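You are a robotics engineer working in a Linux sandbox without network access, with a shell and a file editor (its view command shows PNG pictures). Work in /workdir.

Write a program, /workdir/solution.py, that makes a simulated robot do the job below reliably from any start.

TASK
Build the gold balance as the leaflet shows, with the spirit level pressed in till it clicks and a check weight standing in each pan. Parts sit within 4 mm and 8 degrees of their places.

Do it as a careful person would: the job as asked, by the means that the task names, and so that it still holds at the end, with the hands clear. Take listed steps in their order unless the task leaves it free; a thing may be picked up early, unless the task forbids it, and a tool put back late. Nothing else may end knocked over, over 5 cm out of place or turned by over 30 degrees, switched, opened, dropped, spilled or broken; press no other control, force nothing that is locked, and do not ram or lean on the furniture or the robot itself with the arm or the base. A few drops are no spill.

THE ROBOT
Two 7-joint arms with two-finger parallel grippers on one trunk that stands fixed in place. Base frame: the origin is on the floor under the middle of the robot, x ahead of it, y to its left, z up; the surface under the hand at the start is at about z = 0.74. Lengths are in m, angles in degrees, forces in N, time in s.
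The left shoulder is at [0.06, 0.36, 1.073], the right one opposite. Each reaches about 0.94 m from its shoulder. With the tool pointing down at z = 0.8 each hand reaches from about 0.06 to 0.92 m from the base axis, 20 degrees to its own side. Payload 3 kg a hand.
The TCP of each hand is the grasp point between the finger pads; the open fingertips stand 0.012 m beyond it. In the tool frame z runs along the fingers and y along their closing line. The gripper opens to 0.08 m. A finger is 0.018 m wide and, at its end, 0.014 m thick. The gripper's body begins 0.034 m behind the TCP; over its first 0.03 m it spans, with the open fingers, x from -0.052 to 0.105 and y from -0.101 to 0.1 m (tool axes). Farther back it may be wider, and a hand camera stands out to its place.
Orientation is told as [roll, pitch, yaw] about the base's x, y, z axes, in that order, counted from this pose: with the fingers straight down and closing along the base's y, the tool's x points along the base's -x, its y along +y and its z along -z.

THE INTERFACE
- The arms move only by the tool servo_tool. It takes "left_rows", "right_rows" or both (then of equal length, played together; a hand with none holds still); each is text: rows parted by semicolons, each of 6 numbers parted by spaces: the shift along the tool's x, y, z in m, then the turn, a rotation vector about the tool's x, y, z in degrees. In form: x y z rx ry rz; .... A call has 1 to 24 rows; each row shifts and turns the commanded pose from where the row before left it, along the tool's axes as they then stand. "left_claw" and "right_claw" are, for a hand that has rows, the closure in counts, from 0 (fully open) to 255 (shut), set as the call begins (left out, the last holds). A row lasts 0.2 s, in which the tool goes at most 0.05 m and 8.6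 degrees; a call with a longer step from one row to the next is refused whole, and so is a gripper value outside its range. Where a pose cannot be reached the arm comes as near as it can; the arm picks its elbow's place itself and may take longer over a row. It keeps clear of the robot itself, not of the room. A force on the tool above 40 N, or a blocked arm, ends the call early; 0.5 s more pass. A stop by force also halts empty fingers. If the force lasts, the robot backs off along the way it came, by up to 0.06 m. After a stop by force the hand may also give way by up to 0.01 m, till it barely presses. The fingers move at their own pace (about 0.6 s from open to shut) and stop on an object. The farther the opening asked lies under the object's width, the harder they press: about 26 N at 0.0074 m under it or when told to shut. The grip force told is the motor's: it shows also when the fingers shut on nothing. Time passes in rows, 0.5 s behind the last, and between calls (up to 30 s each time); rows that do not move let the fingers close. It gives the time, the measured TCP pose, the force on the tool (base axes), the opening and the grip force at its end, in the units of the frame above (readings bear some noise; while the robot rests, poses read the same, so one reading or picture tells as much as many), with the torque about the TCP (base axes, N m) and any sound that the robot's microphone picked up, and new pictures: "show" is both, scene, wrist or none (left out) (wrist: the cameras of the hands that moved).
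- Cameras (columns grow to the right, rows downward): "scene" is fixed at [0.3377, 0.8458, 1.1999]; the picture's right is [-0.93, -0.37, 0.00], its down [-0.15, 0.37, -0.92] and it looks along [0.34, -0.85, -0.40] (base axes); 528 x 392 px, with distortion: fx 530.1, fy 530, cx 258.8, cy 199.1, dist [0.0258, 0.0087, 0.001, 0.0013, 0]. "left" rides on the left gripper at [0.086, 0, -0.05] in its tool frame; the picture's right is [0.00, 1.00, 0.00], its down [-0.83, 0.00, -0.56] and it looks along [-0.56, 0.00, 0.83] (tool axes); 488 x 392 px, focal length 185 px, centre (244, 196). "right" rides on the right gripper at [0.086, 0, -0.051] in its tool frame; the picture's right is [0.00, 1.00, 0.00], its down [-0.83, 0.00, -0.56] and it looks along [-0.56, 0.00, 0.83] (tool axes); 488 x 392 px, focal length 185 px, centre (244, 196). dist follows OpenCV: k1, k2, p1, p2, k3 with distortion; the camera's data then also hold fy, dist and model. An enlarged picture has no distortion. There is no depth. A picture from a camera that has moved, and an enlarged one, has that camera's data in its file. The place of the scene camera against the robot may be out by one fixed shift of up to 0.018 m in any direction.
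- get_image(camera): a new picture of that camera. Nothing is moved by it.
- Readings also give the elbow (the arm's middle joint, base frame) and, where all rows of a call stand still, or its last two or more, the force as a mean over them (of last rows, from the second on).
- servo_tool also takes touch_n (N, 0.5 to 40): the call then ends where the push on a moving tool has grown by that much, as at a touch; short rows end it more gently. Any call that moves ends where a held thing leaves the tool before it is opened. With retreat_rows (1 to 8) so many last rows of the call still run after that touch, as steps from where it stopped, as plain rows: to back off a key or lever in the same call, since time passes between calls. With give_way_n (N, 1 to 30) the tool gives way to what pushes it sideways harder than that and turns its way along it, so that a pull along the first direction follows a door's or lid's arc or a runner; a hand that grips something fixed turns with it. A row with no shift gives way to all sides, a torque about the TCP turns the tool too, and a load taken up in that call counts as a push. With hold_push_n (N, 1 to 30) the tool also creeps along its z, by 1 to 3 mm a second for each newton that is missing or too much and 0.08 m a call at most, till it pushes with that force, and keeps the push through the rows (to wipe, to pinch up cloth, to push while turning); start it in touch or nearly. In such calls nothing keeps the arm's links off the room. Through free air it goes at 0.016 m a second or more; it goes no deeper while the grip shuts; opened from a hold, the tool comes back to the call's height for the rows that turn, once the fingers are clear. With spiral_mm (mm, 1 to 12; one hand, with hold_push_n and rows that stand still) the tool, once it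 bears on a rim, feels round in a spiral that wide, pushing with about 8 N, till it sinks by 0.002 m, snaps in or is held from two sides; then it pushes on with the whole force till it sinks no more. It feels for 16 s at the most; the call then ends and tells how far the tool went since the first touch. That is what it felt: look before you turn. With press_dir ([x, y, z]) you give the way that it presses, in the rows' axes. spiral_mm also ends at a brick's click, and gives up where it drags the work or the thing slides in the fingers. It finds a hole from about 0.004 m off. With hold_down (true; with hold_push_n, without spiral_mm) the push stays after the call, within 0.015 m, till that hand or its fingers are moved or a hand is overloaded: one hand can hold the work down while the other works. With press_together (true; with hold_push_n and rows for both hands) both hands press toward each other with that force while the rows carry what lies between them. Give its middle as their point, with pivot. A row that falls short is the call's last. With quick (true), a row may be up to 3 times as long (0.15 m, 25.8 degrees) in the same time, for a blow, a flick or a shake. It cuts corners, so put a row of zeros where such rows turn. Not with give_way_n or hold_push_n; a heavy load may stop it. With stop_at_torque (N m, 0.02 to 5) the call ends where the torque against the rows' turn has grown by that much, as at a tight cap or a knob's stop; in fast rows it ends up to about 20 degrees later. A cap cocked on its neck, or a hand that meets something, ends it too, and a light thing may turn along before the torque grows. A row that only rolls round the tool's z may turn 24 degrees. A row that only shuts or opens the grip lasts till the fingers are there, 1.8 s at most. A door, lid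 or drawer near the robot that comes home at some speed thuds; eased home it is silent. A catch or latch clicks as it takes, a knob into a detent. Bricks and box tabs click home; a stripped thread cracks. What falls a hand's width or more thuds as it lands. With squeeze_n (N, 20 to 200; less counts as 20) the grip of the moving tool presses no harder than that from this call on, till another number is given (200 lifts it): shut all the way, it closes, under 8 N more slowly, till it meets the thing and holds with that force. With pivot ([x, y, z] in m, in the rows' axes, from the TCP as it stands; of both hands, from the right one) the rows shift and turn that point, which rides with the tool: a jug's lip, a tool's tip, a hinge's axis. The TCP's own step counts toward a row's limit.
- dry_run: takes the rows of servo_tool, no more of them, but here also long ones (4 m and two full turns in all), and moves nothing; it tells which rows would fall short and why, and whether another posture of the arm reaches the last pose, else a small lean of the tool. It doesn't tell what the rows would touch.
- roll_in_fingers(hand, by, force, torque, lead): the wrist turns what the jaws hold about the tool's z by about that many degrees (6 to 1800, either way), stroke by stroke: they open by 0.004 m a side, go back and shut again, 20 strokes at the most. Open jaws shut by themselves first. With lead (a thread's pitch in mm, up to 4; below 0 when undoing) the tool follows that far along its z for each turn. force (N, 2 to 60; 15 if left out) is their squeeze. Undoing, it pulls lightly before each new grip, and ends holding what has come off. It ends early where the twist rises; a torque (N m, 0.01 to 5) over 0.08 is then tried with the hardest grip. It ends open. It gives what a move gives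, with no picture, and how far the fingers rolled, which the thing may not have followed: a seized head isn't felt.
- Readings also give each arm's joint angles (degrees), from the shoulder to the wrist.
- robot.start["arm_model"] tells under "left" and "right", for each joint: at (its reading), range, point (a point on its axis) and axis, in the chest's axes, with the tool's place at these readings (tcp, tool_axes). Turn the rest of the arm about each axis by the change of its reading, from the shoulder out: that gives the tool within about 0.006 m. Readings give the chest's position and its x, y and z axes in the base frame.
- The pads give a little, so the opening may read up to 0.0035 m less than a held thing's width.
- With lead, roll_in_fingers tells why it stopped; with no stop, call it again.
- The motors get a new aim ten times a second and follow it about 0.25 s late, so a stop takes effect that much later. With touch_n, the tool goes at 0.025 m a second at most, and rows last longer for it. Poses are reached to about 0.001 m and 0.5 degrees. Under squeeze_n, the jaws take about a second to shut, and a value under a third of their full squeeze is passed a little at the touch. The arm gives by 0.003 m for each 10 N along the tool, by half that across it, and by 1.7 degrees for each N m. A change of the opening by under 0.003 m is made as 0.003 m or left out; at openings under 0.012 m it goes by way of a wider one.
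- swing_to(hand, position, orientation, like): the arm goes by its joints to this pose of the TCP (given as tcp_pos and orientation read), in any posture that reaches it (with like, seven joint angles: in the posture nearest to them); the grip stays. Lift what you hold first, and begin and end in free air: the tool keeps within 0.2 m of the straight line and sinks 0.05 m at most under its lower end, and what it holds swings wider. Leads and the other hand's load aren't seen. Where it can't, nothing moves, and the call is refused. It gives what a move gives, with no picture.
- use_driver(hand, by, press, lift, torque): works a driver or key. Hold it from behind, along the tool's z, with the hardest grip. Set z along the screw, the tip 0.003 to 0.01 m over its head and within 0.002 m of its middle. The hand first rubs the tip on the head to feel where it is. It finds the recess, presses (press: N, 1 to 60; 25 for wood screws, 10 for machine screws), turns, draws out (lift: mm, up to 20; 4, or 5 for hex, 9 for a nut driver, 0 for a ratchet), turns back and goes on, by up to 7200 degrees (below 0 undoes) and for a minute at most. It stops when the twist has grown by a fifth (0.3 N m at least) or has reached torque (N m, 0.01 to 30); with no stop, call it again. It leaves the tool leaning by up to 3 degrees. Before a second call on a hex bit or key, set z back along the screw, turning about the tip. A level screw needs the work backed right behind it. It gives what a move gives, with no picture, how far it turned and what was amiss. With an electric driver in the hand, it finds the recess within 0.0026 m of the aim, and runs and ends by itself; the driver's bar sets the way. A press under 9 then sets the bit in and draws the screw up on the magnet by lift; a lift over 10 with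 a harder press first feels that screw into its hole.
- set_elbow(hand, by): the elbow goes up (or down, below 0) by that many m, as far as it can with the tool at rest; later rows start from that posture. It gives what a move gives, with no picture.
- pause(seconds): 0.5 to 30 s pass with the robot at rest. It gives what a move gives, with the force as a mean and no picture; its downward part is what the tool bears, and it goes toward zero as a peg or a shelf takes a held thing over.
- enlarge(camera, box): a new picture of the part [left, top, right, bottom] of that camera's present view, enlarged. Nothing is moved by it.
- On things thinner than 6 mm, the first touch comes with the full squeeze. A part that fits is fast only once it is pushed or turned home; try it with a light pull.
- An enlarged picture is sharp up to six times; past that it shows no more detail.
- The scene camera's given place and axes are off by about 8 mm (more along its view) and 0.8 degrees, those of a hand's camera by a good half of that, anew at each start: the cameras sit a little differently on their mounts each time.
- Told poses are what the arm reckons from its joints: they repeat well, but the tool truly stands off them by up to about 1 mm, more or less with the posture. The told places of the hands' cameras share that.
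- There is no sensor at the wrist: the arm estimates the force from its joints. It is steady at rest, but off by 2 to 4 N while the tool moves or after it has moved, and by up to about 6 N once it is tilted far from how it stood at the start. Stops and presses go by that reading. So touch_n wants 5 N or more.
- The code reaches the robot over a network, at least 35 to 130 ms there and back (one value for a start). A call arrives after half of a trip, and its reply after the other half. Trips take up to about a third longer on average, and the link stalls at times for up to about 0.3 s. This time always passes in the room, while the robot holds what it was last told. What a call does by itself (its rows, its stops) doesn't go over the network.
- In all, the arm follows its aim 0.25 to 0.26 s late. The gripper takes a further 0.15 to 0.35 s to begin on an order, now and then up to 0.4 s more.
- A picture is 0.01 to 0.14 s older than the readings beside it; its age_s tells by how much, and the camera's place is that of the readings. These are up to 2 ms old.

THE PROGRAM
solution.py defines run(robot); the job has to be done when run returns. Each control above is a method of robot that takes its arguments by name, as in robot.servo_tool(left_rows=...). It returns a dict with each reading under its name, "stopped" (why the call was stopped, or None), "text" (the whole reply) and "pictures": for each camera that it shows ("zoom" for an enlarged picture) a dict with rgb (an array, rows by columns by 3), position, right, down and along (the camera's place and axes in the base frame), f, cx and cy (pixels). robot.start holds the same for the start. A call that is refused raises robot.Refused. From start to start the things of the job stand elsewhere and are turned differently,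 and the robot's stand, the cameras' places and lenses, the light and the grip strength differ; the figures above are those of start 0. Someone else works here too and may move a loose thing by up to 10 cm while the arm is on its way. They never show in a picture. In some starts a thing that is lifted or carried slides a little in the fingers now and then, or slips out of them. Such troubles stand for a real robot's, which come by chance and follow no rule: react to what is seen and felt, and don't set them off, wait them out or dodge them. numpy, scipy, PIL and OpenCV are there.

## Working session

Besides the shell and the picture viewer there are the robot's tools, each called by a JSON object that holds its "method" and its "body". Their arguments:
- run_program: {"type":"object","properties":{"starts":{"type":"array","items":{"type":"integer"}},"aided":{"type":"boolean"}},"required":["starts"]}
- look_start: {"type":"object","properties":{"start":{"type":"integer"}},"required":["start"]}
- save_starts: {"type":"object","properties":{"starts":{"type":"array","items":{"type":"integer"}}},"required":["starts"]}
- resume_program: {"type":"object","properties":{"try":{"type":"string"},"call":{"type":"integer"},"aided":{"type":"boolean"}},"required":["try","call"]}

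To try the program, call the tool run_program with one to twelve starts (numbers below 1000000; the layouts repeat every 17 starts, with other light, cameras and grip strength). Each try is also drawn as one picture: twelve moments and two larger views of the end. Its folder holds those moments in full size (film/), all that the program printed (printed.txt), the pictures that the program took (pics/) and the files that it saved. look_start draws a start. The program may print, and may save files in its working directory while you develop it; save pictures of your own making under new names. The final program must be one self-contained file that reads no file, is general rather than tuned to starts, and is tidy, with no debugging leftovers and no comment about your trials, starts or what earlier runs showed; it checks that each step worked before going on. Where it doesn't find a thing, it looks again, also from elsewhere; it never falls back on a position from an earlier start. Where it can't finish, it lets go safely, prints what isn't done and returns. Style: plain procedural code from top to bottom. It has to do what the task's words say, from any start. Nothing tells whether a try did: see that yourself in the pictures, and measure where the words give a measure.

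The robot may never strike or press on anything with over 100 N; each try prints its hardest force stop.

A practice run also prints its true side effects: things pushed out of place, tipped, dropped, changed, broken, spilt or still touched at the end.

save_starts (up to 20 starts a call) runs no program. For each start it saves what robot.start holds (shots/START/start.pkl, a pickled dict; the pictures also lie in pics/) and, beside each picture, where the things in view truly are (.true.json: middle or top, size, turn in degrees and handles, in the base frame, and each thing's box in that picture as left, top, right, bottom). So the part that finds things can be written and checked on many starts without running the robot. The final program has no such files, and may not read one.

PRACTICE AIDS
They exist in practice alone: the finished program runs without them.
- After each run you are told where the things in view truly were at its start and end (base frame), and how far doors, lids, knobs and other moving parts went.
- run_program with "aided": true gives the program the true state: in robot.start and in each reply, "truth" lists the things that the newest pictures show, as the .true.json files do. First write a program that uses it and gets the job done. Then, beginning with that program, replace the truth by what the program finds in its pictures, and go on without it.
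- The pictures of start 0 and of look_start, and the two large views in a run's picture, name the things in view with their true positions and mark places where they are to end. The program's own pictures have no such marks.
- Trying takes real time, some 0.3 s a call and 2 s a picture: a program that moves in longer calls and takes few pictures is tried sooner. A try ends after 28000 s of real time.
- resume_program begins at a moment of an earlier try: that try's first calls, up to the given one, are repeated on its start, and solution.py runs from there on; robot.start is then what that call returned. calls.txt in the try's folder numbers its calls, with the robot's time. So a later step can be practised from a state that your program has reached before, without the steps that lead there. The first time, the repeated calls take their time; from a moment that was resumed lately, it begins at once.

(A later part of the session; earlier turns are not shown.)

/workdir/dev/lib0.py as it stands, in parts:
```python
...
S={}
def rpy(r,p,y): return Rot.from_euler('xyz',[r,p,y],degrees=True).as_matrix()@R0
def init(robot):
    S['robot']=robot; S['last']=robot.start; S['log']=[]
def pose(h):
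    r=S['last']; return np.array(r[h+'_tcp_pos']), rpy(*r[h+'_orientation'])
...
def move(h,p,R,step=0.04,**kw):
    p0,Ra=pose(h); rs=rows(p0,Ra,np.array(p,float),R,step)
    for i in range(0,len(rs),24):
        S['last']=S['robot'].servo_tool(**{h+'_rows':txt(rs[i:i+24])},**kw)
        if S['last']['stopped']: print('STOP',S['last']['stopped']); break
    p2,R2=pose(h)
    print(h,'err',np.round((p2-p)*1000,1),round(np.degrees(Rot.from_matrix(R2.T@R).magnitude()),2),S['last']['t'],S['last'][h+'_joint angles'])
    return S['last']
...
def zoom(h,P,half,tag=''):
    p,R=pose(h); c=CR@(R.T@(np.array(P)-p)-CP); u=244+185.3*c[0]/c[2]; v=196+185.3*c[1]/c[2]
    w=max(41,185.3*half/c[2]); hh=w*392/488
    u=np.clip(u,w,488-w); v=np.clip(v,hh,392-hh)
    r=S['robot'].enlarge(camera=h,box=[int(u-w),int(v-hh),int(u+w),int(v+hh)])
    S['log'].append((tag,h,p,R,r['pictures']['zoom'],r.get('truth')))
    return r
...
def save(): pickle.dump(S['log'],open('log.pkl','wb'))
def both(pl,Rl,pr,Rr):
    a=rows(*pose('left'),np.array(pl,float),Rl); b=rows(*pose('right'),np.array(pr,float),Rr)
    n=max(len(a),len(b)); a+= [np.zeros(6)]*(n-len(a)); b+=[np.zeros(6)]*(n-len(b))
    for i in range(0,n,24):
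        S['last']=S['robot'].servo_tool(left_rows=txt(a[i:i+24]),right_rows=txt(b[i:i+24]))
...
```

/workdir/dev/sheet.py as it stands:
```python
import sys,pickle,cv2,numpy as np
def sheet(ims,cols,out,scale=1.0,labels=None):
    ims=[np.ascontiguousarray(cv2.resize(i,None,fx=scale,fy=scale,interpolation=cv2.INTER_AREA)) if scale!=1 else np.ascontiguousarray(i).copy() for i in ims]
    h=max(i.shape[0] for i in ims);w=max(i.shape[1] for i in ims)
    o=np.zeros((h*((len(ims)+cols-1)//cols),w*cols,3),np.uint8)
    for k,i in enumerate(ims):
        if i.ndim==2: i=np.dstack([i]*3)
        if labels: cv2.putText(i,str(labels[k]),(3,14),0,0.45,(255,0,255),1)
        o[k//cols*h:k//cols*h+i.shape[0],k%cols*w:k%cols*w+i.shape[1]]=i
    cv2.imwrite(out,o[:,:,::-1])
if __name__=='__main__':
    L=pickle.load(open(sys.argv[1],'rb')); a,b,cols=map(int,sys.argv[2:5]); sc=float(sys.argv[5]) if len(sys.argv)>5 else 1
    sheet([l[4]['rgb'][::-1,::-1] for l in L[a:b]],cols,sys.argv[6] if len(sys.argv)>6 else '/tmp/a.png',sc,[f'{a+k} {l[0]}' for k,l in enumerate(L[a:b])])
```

View /tmp/a.png

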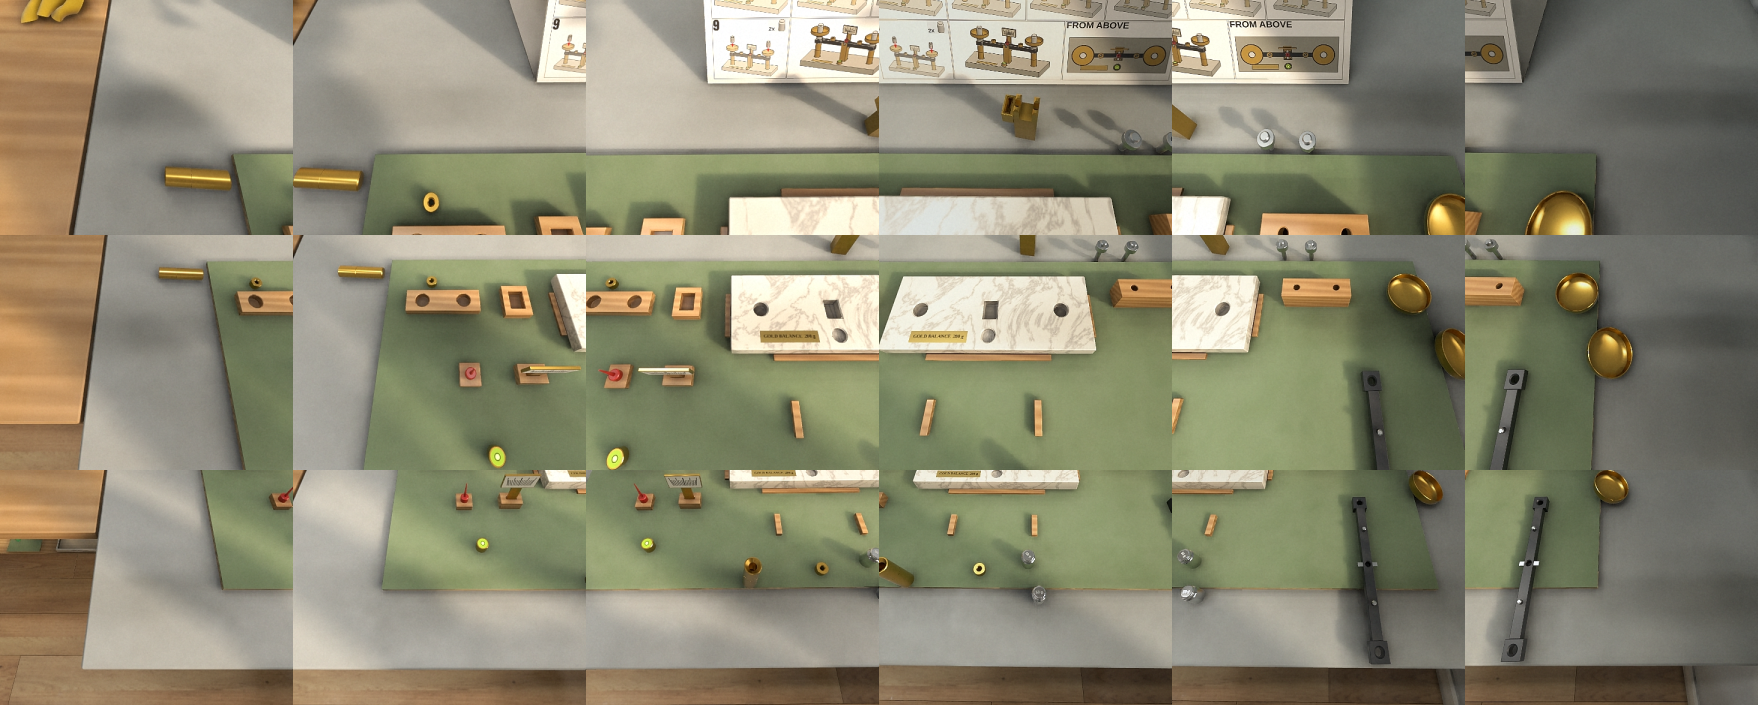

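View /tmp/b.png

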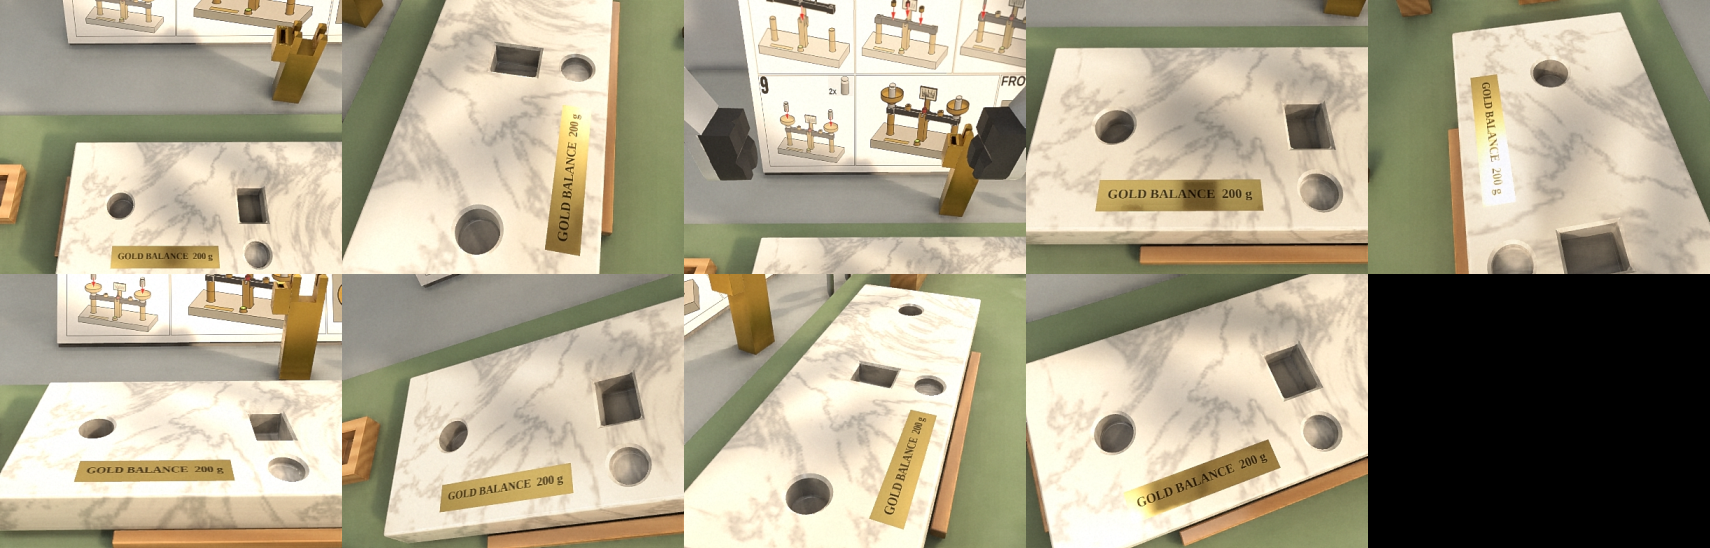

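```bash
cd /workdir; cat > dev/e4.py <<'E'
def show(r,h='right',n=''):
    print(n,r['t'],np.round(np.array(r[h+'_tcp_pos'])*1000,1),r[h+'_orientation'],r[h+'_ft_force'],r[h+'_grip_width'],r[h+'_gripper_force'],r['stopped'],r['chest position'])
    S['last']=r
def run(robot):
    init(robot)
    both([0.5,0.42,1.0],rpy(0,0,0),[0.5,-0.42,1.0],rpy(0,0,0))
    show(move('right',[0.6,-0.25,0.95],rpy(0,0,40)))
    for i in range(3): show(robot.pause(seconds=0.5),n='pause')
    show(move('right',[0.6,-0.25,0.95],rpy(0,0,40)),n='corr')
    for i in range(2): show(robot.pause(seconds=0.5),n='pause')
    show(move('right',[0.55,-0.22,0.85],rpy(0,0,0),step=0.015),n='slow')
    for i in range(2): show(robot.pause(seconds=0.5),n='pause')
    for c in [64,128,192,230,255]:
        show(robot.servo_tool(right_rows='0 0 0 0 0 0',right_claw=c),n=f'claw{c}')
    show(move('right',[0.55,-0.22,0.77],rpy(0,0,0),step=0.015),n='low')
    r=robot.servo_tool(right_rows=';'.join(['0 0 0.001 0 0 0']*16),touch_n=5); show(r,n='touch'); print(r['text'][:300])
    show(robot.pause(seconds=0.5),n='pause')
    for i in range(3): show(robot.servo_tool(right_rows='0 0 0.001 0 0 0'),n='+1')
    for i in range(3): show(robot.servo_tool(right_rows='0 0 0 0 0 0'),n='+0')
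    show(robot.servo_tool(right_rows='0 0 -0.01 0 0 0'),n='-10')
    r=robot.dry_run(right_rows='0 0 -0.2 0 0 0;-0.5 0 0 0 0 0'); print(r)
    r=robot.dry_run(right_rows='0 0 -0.2 0 0 0;0 0 0 0 0 170'); print(r['text'])
    r=robot.dry_run(right_rows='0 0 -0.2 0 0 0;0 0 0 0 0 -170'); print(r['text'])
    r=robot.dry_run(right_rows='0 0 -0.2 0 0 0;0 0 0 0 30 0'); print(r['text'])
    move('right',[0.55,-0.22,1.0],rpy(0,0,0),right_claw=0)
    move('right',[0.6,-0.15,1.0],rpy(0,0,0))
    move('left',[0.6,0.22,1.1],rpy(-50,0,0)@Rot.from_euler('z',90,degrees=True).as_matrix())
    for k,(y,c) in enumerate([(0,0),(-90,0),(-90,190),(90,190)]):
        move('right',[0.6,-0.15,1.0],rpy(0,0,y),right_claw=c); robot.pause(seconds=1)
        S['last']=robot.pause(seconds=0.5)
        zoom('left',[0.6,-0.15,1.1],0.2,'hand'); S['log'][-1]+=(pose('right'),)
        zoom('left',[0.6,-0.15,1.03],0.08,'hand'); S['log'][-1]+=(pose('right'),)
    save()
E
cat dev/lib0.py dev/e4.py | sed "s/^    print(h,'err'.*/    if np.linalg.norm(p2-p)>0.002: print(h,'err',p2-p)/" > solution.py
```

```text
(no output)
```

{"method": "run_program", "body": {"starts": [0]}}

```text
start 0: the program ran to its end; ended at 62 s after 53 calls; force stops 0; side effects: none; picture: runs/006_start0/film.png
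truly, at the start (base frame, m): balance pillar middle [0.836, 0.11, 0.783], turned 9.0 degrees; gold balance beam middle [0.578, 0.21, 0.76], turned -98.0 degrees; index plate middle [0.652, 0.202, 0.787], turned -90.0 degrees; red pointer middle [0.653, 0.272, 0.777], turned -90.0 degrees; guide post middle [0.491, 0.255, 0.749], turned -89.0 degrees; trim collar middle [0.608, 0.144, 0.754], turned -74.0 degrees; pan carrier middle [0.815, -0.237, 0.754], turned 155.0 degrees; brass pan middle [0.622, -0.141, 0.761], turned -90.0 degrees; check weight middle [0.531, -0.286, 0.764], turned 17.0 degrees; guide post middle [0.585, 0.373, 0.783], turned -132.0 degrees; trim collar middle [0.553, 0.302, 0.754], turned 2.0 degrees; pan carrier middle [0.822, -0.195, 0.752], turned 71.0 degrees; brass pan middle [0.596, 0.01, 0.761], turned 40.0 degrees; check weight middle [0.741, -0.342, 0.764], turned 21.0 degrees; spirit level middle [0.517, 0.309, 0.747], turned -174.0 degrees; balance base middle [0.728, 0.012, 0.761], turned -90.0 degrees
truly, at the end (base frame, m): balance pillar middle [0.836, 0.11, 0.783], turned 9.0 degrees; gold balance beam middle [0.578, 0.21, 0.76], turned -98.0 degrees; index plate middle [0.652, 0.202, 0.787], turned -90.0 degrees; red pointer middle [0.653, 0.272, 0.777], turned -90.0 degrees; guide post middle [0.491, 0.255, 0.749], turned -89.0 degrees; trim collar middle [0.608, 0.144, 0.754], turned -74.0 degrees; pan carrier middle [0.815, -0.237, 0.754], turned 155.0 degrees; brass pan middle [0.622, -0.141, 0.761], turned -90.0 degrees; check weight middle [0.531, -0.286, 0.764], turned 17.0 degrees; guide post middle [0.585, 0.373, 0.783], turned -132.0 degrees; trim collar middle [0.553, 0.302, 0.754], turned 2.0 degrees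; pan carrier middle [0.822, -0.195, 0.752], turned 70.0 degrees; brass pan middle [0.596, 0.01, 0.761], turned 40.0 degrees; check weight middle [0.741, -0.342, 0.764], turned 21.0 degrees; spirit level middle [0.517, 0.309, 0.747], turned -174.0 degrees; balance job board middle [0.673, 0.012, 0.763], turned -90.0 degrees
 550.2 -219.9  849.7] [-0.1, 0.3, -0.2] [1.7, 0.0, -0.7] 0.04 0.1 None [0.0003, -0.0001, 1.073]
claw192 20.5 [ 550.2 -219.9  849.7] [-0.1, 0.3, -0.2] [1.7, -0.1, -0.7] 0.02 0.0 None [0.0003, -0.0001, 1.073]
claw230 21.5 [ 550.2 -219.9  849.7] [-0.1, 0.3, -0.2] [1.7, -0.1, -0.5] 0.0081 0.0 None [0.0003, -0.0001, 1.073]
claw255 22.7 [ 550.2 -219.9  849.7] [-0.1, 0.3, -0.2] [1.7, -0.1, -0.6] 0.0 20.6 None [0.0003, -0.0001, 1.073]
low 24.6 [ 549.5 -219.5  770. ] [0.1, 0.0, 0.3] [1.3, 0.0, -0.8] 0.0 20.0 None [0.0002, -0.0001, 1.073]
touch 27.5 [ 550.1 -220.5  761.3] [0.0, 0.0, 0.3] [1.2, -0.4, 0.5] 0.0 19.8 stopped in row 11 (right hand): the force on the tool changed by as much as was asked; the commanded pose now lies on the row's line, as far along as the tool got [0.0003, -0.0001, 1.073]
t: 27.5
left_tcp_pos: [0.5004, 0.4197, 0.9997]
left_orientation: [0.0, 0.0, 0.1]
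left_ft_force: [-0.3, 1.4, -0.4]
left_moment: [-0.13, -0.1, 0.11]
left_grip_width: 0.08
left_gripper_force: 0.0
left_joint angles: [-3.3, -12.2, -4.4, 143.6, -1.2, 48.5, -6.7]
left_elbow: [0.0729, 0.3672, 1.399]
right_t
pause 28.6 [ 550.2 -220.5  761.3] [0.0, 0.0, 0.3] [1.0, -0.3, 0.6] 0.0 20.7 None [0.0003, -0.0001, 1.073]
+1 29.4 [ 550.2 -220.5  761.3] [0.0, 0.0, 0.3] [0.1, -0.6, 3.3] 0.0 20.2 None [0.0002, -0.0001, 1.073]
+1 30.3 [ 550.2 -220.5  761.2] [0.0, 0.0, 0.3] [-0.7, -0.8, 5.5] 0.0 20.2 None [0.0002, -0.0001, 1.073]
+1 31.1 [ 550.2 -220.5  761.2] [0.0, 0.0, 0.3] [-1.5, -1.1, 8.0] 0.0 20.6 None [0.0001, -0.0001, 1.073]
+0 31.9 [ 550.2 -220.5  761.2] [0.0, 0.0, 0.3] [-1.5, -1.0, 8.0] 0.0 20.4 None [0.0001, -0.0001, 1.073]
+0 32.7 [ 550.2 -220.5  761.2] [0.0, 0.0, 0.3] [-1.6, -1.1, 7.9] 0.0 20.3 None [0.0001, -0.0001, 1.073]
+0 33.6 [ 550.2 -220.5  761.2] [0.0, 0.0, 0.3] [-1.6, -1.1, 7.9] 0.0 20.4 None [0.0001, -0.0001, 1.073]
-10 34.5 [ 550.  -220.3  769.1] [0.0, 0.0, 0.3] [2.3, -0.3, -1.5] 0.0 19.8 None [0.0002, -0.0001, 1.073]
{'stopped': None, 'text': 'right hand would fall short: row 2 (row 2: the arm is stretched; short by 0.202 m and 0.0 degrees; no clear posture reaches the last pose from here)', 'right hand would fall short': 'row 2 (row 2: the arm is stretched; short by 0.202 m and 0.0 degrees; no clear posture reaches the last pose from here)', 'pictures': {}}
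right hand would fall short: row 2 (row 2: joint 2, 7 at its end (1 is at the shoulder); short by 0.002 m and 17.0 degrees; another posture of the arm reaches the last pose)
every row is in reach
every row is in reach
```

```bash
cd /workdir; cat runs/006_start0/printed.txt | cut -c1-420|head -24; python3 dev/sheet.py runs/006_start0/log.pkl 0 8 4 1 /tmp/a.png
```

```text
 5.0 [ 600.4 -250.4  949.3] [-0.2, 0.0, 39.7] [0.7, -0.3, 0.3] 0.08 0.1 None [0.0003, -0.0001, 1.073]
pause 6.1 [ 600.3 -250.4  949.3] [-0.2, 0.1, 39.7] [0.8, -0.3, 0.1] 0.08 0.0 None [0.0003, -0.0001, 1.073]
pause 7.2 [ 600.3 -250.4  949.3] [-0.2, 0.1, 39.7] [0.7, -0.4, 0.1] 0.08 0.0 None [0.0003, -0.0001, 1.073]
pause 8.3 [ 600.3 -250.3  949.3] [-0.2, 0.1, 39.7] [0.8, -0.4, 0.1] 0.08 0.1 None [0.0003, -0.0001, 1.073]
corr 9.9 [ 600.  -249.5  950.2] [0.3, -0.1, 40.2] [1.2, -0.2, -0.8] 0.08 0.0 None [0.0003, -0.0001, 1.073]
pause 11.0 [ 600.  -249.5  950.2] [0.3, -0.1, 40.2] [1.2, -0.2, -0.8] 0.08 0.1 None [0.0003, -0.0001, 1.073]
pause 12.2 [ 600.  -249.5  950.2] [0.3, -0.1, 40.2] [1.2, -0.3, -0.8] 0.08 0.0 None [0.0003, -0.0001, 1.073]
slow 14.4 [ 550.3 -219.9  849.4] [-0.1, 0.3, -0.4] [1.8, -0.2, -0.7] 0.08 0.0 None [0.0003, -0.0001, 1.073]
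pause 15.5 [ 550.3 -219.9  849.7] [-0.1, 0.3, -0.2] [1.8, -0.1, -0.6] 0.08 0.0 None [0.0003, -0.0001, 1.073]
pause 16.8 [ 550.2 -219.9  849.7] [-0.1, 0.3, -0.2] [1.8, -0.1, -0.7] 0.08 0.1 None [0.0003, -0.0001, 1.073]
claw64 18.0 [ 550.2 -219.9  849.7] [-0.1, 0.3, -0.2] [1.7, -0.1, -0.6] 0.0601 0.1 None [0.0003, -0.0001, 1.073]
claw128 19.2 [ 550.2 -219.9  849.7] [-0.1, 0.3, -0.2] [1.7, 0.0, -0.7] 0.04 0.1 None [0.0003, -0.0001, 1.073]
claw192 20.5 [ 550.2 -219.9  849.7] [-0.1, 0.3, -0.2] [1.7, -0.1, -0.7] 0.02 0.0 None [0.0003, -0.0001, 1.073]
claw230 21.5 [ 550.2 -219.9  849.7] [-0.1, 0.3, -0.2] [1.7, -0.1, -0.5] 0.0081 0.0 None [0.0003, -0.0001, 1.073]
claw255 22.7 [ 550.2 -219.9  849.7] [-0.1, 0.3, -0.2] [1.7, -0.1, -0.6] 0.0 20.6 None [0.0003, -0.0001, 1.073]
low 24.6 [ 549.5 -219.5  770. ] [0.1, 0.0, 0.3] [1.3, 0.0, -0.8] 0.0 20.0 None [0.0002, -0.0001, 1.073]
touch 27.5 [ 550.1 -220.5  761.3] [0.0, 0.0, 0.3] [1.2, -0.4, 0.5] 0.0 19.8 stopped in row 11 (right hand): the force on the tool changed by as much as was asked; the commanded pose now lies on the row's line, as far along as the tool got [0.0003, -0.0001, 1.073]
t: 27.5
left_tcp_pos: [0.5004, 0.4197, 0.9997]
left_orientation: [0.0, 0.0, 0.1]
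left_ft_force: [-0.3, 1.4, -0.4]
left_moment: [-0.13, -0.1, 0.11]
left_grip_width: 0.08
left_gripper_force: 0.0
```

View /tmp/a.png

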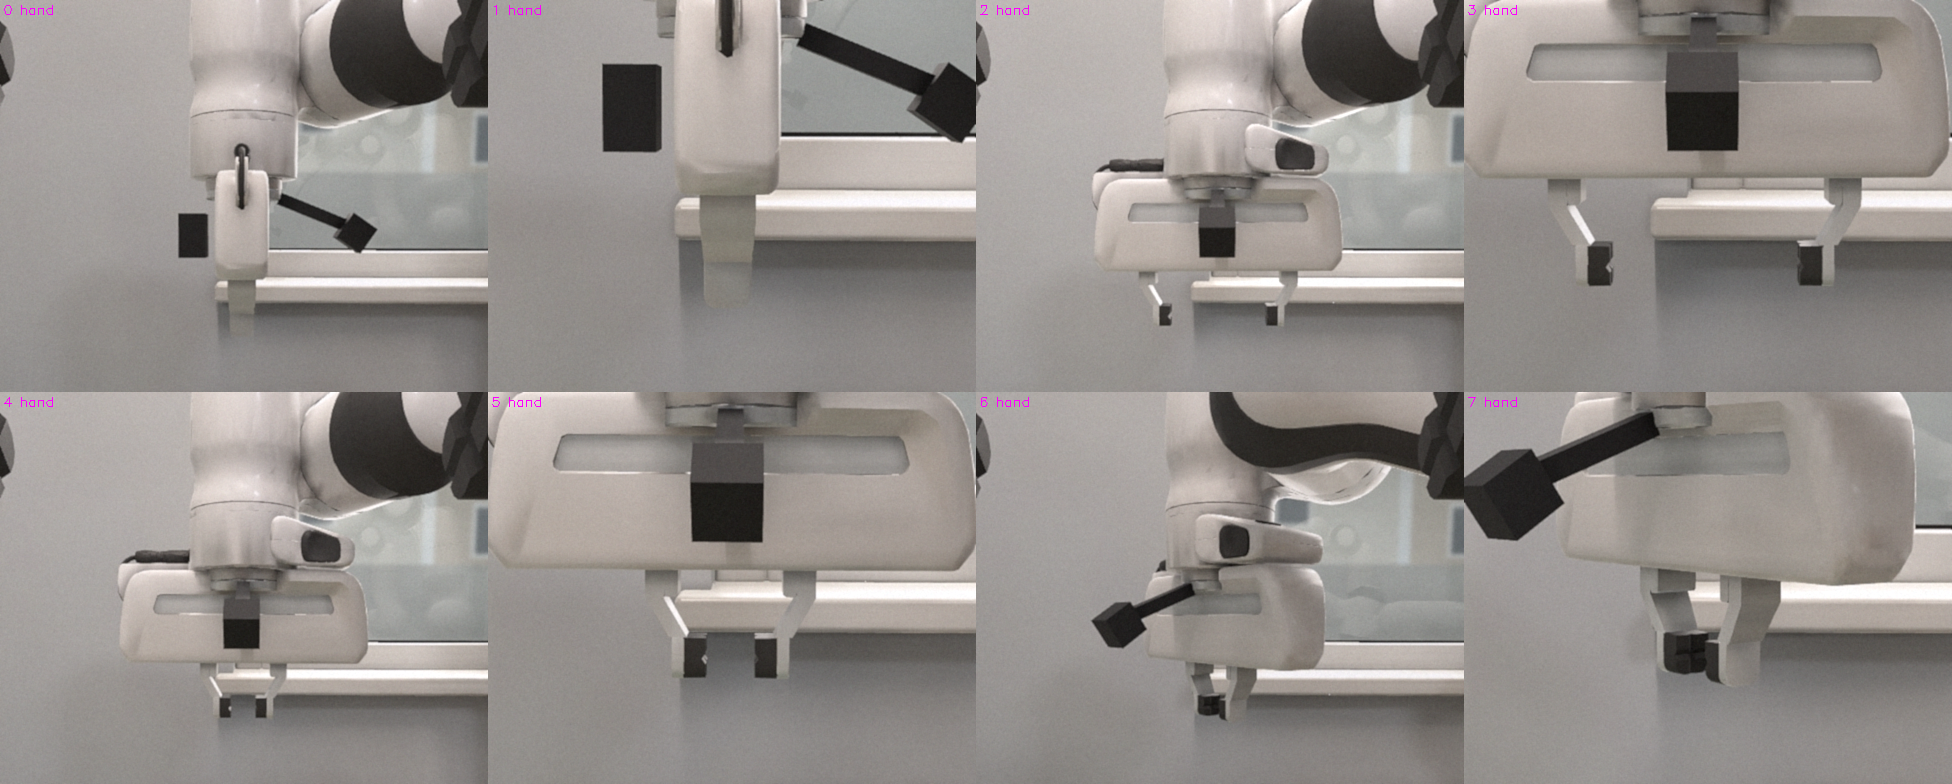

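```bash
cd /workdir; mkdir -p src; cat > src/10_geometry.py <<'E'
# ---------------------------------------------------------------- poses and pictures

def pose(position=(0, 0, 0), rotation=None):
    matrix = np.eye(4)
    matrix[:3, 3] = position
    if rotation is not None:
        matrix[:3, :3] = rotation
    return matrix


def turn(axis, degrees):
    """A pose that only turns, about 'x', 'y', 'z' or a direction."""
    axis = np.eye(3)['xyz'.index(axis)] if isinstance(axis, str) else unit(axis)
    return pose(rotation=cv2.Rodrigues(axis * np.radians(degrees))[0])


def nudge(six):
    """A pose from a shift and a rotation vector."""
    return pose(six[:3], cv2.Rodrigues(np.array(six[3:6], float))[0])


def shifted(matrix, by):
    return pose(by) @ matrix


def apply(matrix, points):
    return points @ matrix[:3, :3].T + matrix[:3, 3]


def unit(vectors):
    vectors = np.asarray(vectors, float)
    return vectors / (norm(vectors, axis=-1, keepdims=True) + 1e-12)


def degrees_between(a, b):
    return np.degrees(np.arccos(np.clip(unit(a) @ unit(b), -1, 1)))


def rotation_vector(matrix):
    return Rotation.from_matrix(matrix[:3, :3]).as_rotvec()


def turned_onto(matrix, column, direction):
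    """The pose turned the shortest way, about its own origin, till that axis has the direction."""
    axis = np.cross(matrix[:3, column], direction)
    if norm(axis) < 1e-9:
        axis = matrix[:3, (column + 1) % 3]
    spin = turn(axis, degrees_between(matrix[:3, column], direction))
    return pose(matrix[:3, 3], spin[:3, :3] @ matrix[:3, :3])


def camera_of(view):
    return view['told'] @ MOUNT_FIX[view['hand']]


def project(view, points, camera=None):
    """Pixels of points; those behind the camera land far outside the picture."""
    camera = camera_of(view) if camera is None else camera
    local = (points - camera[:3, 3]) @ camera[:3, :3]
    return local[..., :2] / np.maximum(local[..., 2:], 1e-4) * view['f'] + view['centre']


def on_level(view, pixels, height, camera=None):
    """Where the rays through pixels meet a level plane."""
    camera = camera_of(view) if camera is None else camera
    rays = np.c_[(pixels - view['centre']) / view['f'], np.ones(len(pixels))] @ camera[:3, :3].T
    return camera[:3, 3] + rays * ((height - camera[2, 3]) / rays[:, 2:])


def in_picture(view, pixels, margin=2):
    height, width = view['rgb'].shape[:2]
    u, v = pixels[..., 0], pixels[..., 1]
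    return (u >= margin) & (u <= width - 1 - margin) & (v >= margin) & (v <= height - 1 - margin)


def sample(image, pixels):
    """The image's values at a 2-D array of pixels."""
    return cv2.remap(image, pixels.astype(np.float32), None, cv2.INTER_LINEAR, borderMode=cv2.BORDER_REPLICATE)


def make_view(hand, picture):
    axes = np.c_[picture['right'], picture['down'], picture['along']]
    return dict(hand=hand, rgb=picture['rgb'], f=picture['f'],
                centre=np.array([picture['cx'], picture['cy']]) - 0.5,
                told=pose(picture['position'], Rotation.from_matrix(axes).as_matrix()))


E
cat > src/00_head.py <<'E'
"""Builds the gold balance: finds the parts with the hand cameras and sets them in, step by step."""
import itertools

import cv2
import numpy as np
from numpy.linalg import inv, norm
from scipy import ndimage
from scipy.optimize import least_squares
from scipy.spatial.transform import Rotation

MM = 0.001
UP = np.array([0.0, 0.0, 1.0])
HANDS = ('left', 'right')
MOUNT_FIX = {hand: np.eye(4) for hand in HANDS}  # each camera's true pose against the told one


E
cat > src/40_calib.py <<'E'
# ---------------------------------------------------------------- camera calibration

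def vein_matches(views, base, height, search):
    """Pixel pairs of the same patches of marble in the first view and in each other view."""
    step, half = 0.4 * MM, 25
    x, y = np.meshgrid(np.arange(-75 * MM, 75 * MM, step), np.arange(-155 * MM, 155 * MM, step))
    grid = apply(base, np.dstack([x, y, 0 * x]))
    grid[..., 2] = height
    flats = []
    for view in views:
        pixels = project(view, grid)
        grey = sample(cv2.cvtColor(view['rgb'], cv2.COLOR_RGB2GRAY).astype(np.float32), pixels)
        veins = cv2.GaussianBlur(grey, (0, 0), 1.2) - cv2.GaussianBlur(grey, (0, 0), 6)
        flats.append((np.tanh(veins / 8), in_picture(view, pixels), pixels))
    plain = (abs(x) < 48 * MM) & (abs(y) < 128 * MM) & flats[0][1]
    for hole_x, hole_y in [(0, 90 * MM), (0, -90 * MM), (0, 0), (-30 * MM, 0)]:
        plain &= np.hypot(x - hole_x, y - hole_y) > 13 * MM
    reach = int(search / step)
    matches = []
    for row, col in itertools.product(range(0, x.shape[0], 18), range(0, x.shape[1], 18)):
        patch = np.s_[row - half:row + half + 1, col - half:col + half + 1]
        if min(row, col) < half + reach or not plain[patch].all():
            continue
        window = np.s_[row - half - reach:row + half + reach + 1, col - half - reach:col + half + reach + 1]
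        for index, (flat, shown, pixels) in enumerate(flats[1:], 1):
            likeness = cv2.matchTemplate(flat[window], flats[0][0][patch], cv2.TM_CCOEFF_NORMED)
            i, j = np.unravel_index(likeness.argmax(), likeness.shape)
            if likeness[i, j] < 0.65 or not (0 < i < likeness.shape[0] - 1 and 0 < j < likeness.shape[1] - 1):
                continue
            r, c = row - reach + i, col - reach + j
            if shown[r - half:r + half + 1, c - half:c + half + 1].all():
                spot = [[[c + peak_shift(*likeness[i, j - 1:j + 2]), r + peak_shift(*likeness[i - 1:i + 2, j])]]]
                matches.append([index, *flats[0][2][row, col], *sample(pixels, np.array(spot))[0, 0]])
    return np.array(matches).reshape(-1, 5)


def peak_shift(before, peak, after):
    return 0.5 * (after - before) / np.maximum(2 * peak - before - after, 1e-9)


def solve_mount(views, base):
    """Sets the camera's mount so that the marble lies alike in all views; gives its height and the misfit."""
    hand = views[0]['hand']
    guess = np.r_[np.zeros(6), base[2, 3]]

    def misfits(values, matches):
        fix = nudge(values)
        gaps = [values[:6] / [50, 50, 50, 100, 100, 100]]
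        first = on_level(views[0], matches[:, 1:3], values[6], views[0]['told'] @ fix)
        for index, view in enumerate(views):
            own = matches[:, 0] == index
            gaps.append((on_level(view, matches[own, 3:], values[6], view['told'] @ fix) - first[own])[:, :2].ravel())
        return np.concatenate(gaps) / MM

    for search, scale in [(24 * MM, 1.0), (8 * MM, 0.4), (2.5 * MM, 0.3)]:
        MOUNT_FIX[hand] = nudge(guess)
        matches = vein_matches(views, base, guess[6], search)
        for loss in ('soft_l1', 'cauchy'):
            guess = least_squares(misfits, guess, args=(matches,), loss=loss, f_scale=scale, x_scale=0.01).x
    MOUNT_FIX[hand] = nudge(guess)
    used = (np.bincount(matches[:, 0].astype(int), minlength=len(views)) >= 4).sum()
    return guess[6], np.median(abs(misfits(guess, matches))) * MM if used >= 4 else np.inf, guess, matches, misfits(guess, matches)[6:].reshape(-1,2)


E
cat > dev/load.py <<'E'
import glob,pickle,sys,os,time,json
sys.path.insert(0,'/workdir/dev')
from sheet import sheet
for _f in sorted(glob.glob('/workdir/src/*.py')): exec(compile(open(_f).read(),_f,'exec'))
np.set_printoptions(precision=2,suppress=True,linewidth=200)
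def truth(s):
    seen={}
    for c in ['scene','left','right']:
        for t in json.load(open(f'/workdir/shots/{s%17}/pics/000_{c}.true.json'))['things']: seen[(t['name'],tuple(t['centre']))]=t
    return list(seen.values())
def true_base(s):
    return pose(np.array([t for t in truth(s) if t['name']=='red pointer'][0]['centre'])*[1,1,0]+[0.075,-0.26,0.773])
E
cat > /tmp/t1.py <<'E'
exec(open('/workdir/dev/load.py').read())
for s in [0,3,5]:
    L=pickle.load(open(f'runs/005_start{s}/log.pkl','rb'))
    for h in HANDS:
        V=[make_view(h,l[4]) for l in L if l[0]=='calib' and l[1]==h]
        V=[V[2]]+V[:2]+V[3:]
        t=time.time();z,m,g,M,res=solve_mount(V,true_base(s))
        print(s,h,round(z*1000,2),round(m*1000,3),g[:3]*1000,np.degrees(g[3:6]),np.bincount(M[:,0].astype(int)),round(time.time()-t,1))
        idx=np.sort(M[:,0]); print('   ',[np.median(res[idx==i],0) for i in np.unique(idx)])
E
python3 /tmp/t1.py
```

```text
0 left 772.57 0.181 [-3.94 -0.86  1.05] [0.27 0.57 0.07] [ 0 95 75 86 90 93 96 91] 2.3
    [array([ 0.03, -0.05]), array([-0.29, -0.07]), array([-0.68, -0.26]), array([-0.02, -0.02]), array([-0.02,  0.68]), array([-0.02,  0.47]), array([-0.29, -0.25])]
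0 right 772.91 0.141 [-2.98  1.85  1.14] [ 0.28 -0.61  0.33] [  0 104  98  91 104 104  93 103] 2.8
    [array([0.07, 0.04]), array([ 0.15, -0.43]), array([0.07, 0.41]), array([-0.06, -0.22]), array([-0.24, -0.35]), array([ 0.08, -0.02]), array([ 0.27, -0.  ])]
3 left 772.86 0.16 [ 1.03 -2.78  4.7 ] [ 0.02  0.83 -0.72] [  0 103  84  83 101 103  94 100] 2.3
    [array([-0.03, -0.02]), array([-0.1 ,  0.06]), array([-0.53,  0.01]), array([0.87, 0.21]), array([ 0.04, -0.13]), array([0.37, 0.33]), array([-0.33, -0.23])]
3 right 772.77 0.093 [-1.55  1.29  2.19] [ 0.44  0.24 -0.12] [  0 105  98  91 105 105  95 103] 2.7
    [array([0.06, 0.01]), array([ 0.14, -0.18]), array([0.06, 0.08]), array([-0.3 ,  0.39]), array([-0.06, -0.16]), array([0.06, 0.06]), array([-0.07, -0.03])]
5 left 773.71 0.1 [-2.21 -3.58  4.41] [ 0.16 -0.08  0.54] [ 0 93 74 77 91 93 93 87] 2.3
    [array([-0.04, -0.08]), array([-0.23,  0.  ]), array([ 0.12, -0.04]), array([-0.9 , -0.09]), array([0.11, 0.06]), array([ 0.13, -0.07]), array([ 0.02, -0.04])]
5 right 772.09 0.104 [-0.18  5.96  5.34] [-0.96  0.39  0.02] [  0  79  94  87 103 103  90  96] 2.6
    [array([-0.04, -0.01]), array([-0.03, -0.09]), array([0.48, 0.06]), array([0.14, 0.06]), array([0.05, 0.13]), array([ 0.01, -0.26]), array([-0.27,  0.16])]
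```

```bash
cd /workdir; cat > /tmp/t2.py <<'E'
exec(open('/workdir/dev/load.py').read())
print([t for t in truth(8) if t['name']=='leaflet'],[t for t in truth(1) if 'board' in t['name']])
s=0
L=pickle.load(open(f'runs/005_start{s}/log.pkl','rb'))
for h in HANDS:
    V=[make_view(h,l[4]) for l in L if l[0]=='calib' and l[1]==h]
    solve_mount([V[2]]+V[:2]+V[3:],true_base(s))
pickle.dump(MOUNT_FIX,open('/workdir/dev/fix0.pkl','wb'))
V=[make_view(l[1],l[4]) for l in L if l[0]=='survey']
B=true_base(s)
x,y=np.meshgrid(np.arange(100,-210,-0.5),np.arange(400,-400,-0.5),indexing='ij')
G=apply(B,np.dstack([x,y,0*x-24])*MM)
best=np.full(x.shape,9.);out=np.zeros(x.shape+(3,),np.uint8)
for v in V:
    p=project(v,G);d=norm(G[...,:2]-camera_of(v)[:2,3],axis=-1);m=in_picture(v,p)&(d<best)
    out[m]=sample(v['rgb'],p)[m];best[m]=d[m]
for a in range(-200,101,20): cv2.line(out,(0,int((100-a)*2)),(12,int((100-a)*2)),(255,0,0)); cv2.putText(out,str(a),(14,int((100-a)*2)+4),0,0.35,(255,0,0))
for a in range(-400,401,40): cv2.line(out,(int((400-a)*2),0),(int((400-a)*2),12),(255,0,0)); cv2.putText(out,str(a),(int((400-a)*2)-10,24),0,0.35,(255,0,0))
cv2.imwrite('/tmp/a.png',out[:,:,::-1])
E
python3 /tmp/t2.py
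```

```text
[{'name': 'leaflet', 'centre': [0.915, -0.005, 0.873], 'size': [0.42, 0.193, 0.265], 'yaw': -94.0, 'tilt': 0, 'foot_top_z': [0.74, 1.005], 'box': [269, 239, 470, 365]}] [{'name': 'balance job board', 'centre': [0.723, 0.012, 0.763], 'size': [0.74, 0.29, 0.046], 'yaw': -90.0, 'tilt': 0, 'foot_top_z': [0.74, 0.786], 'box': [158, 167, 488, 266]}]
```

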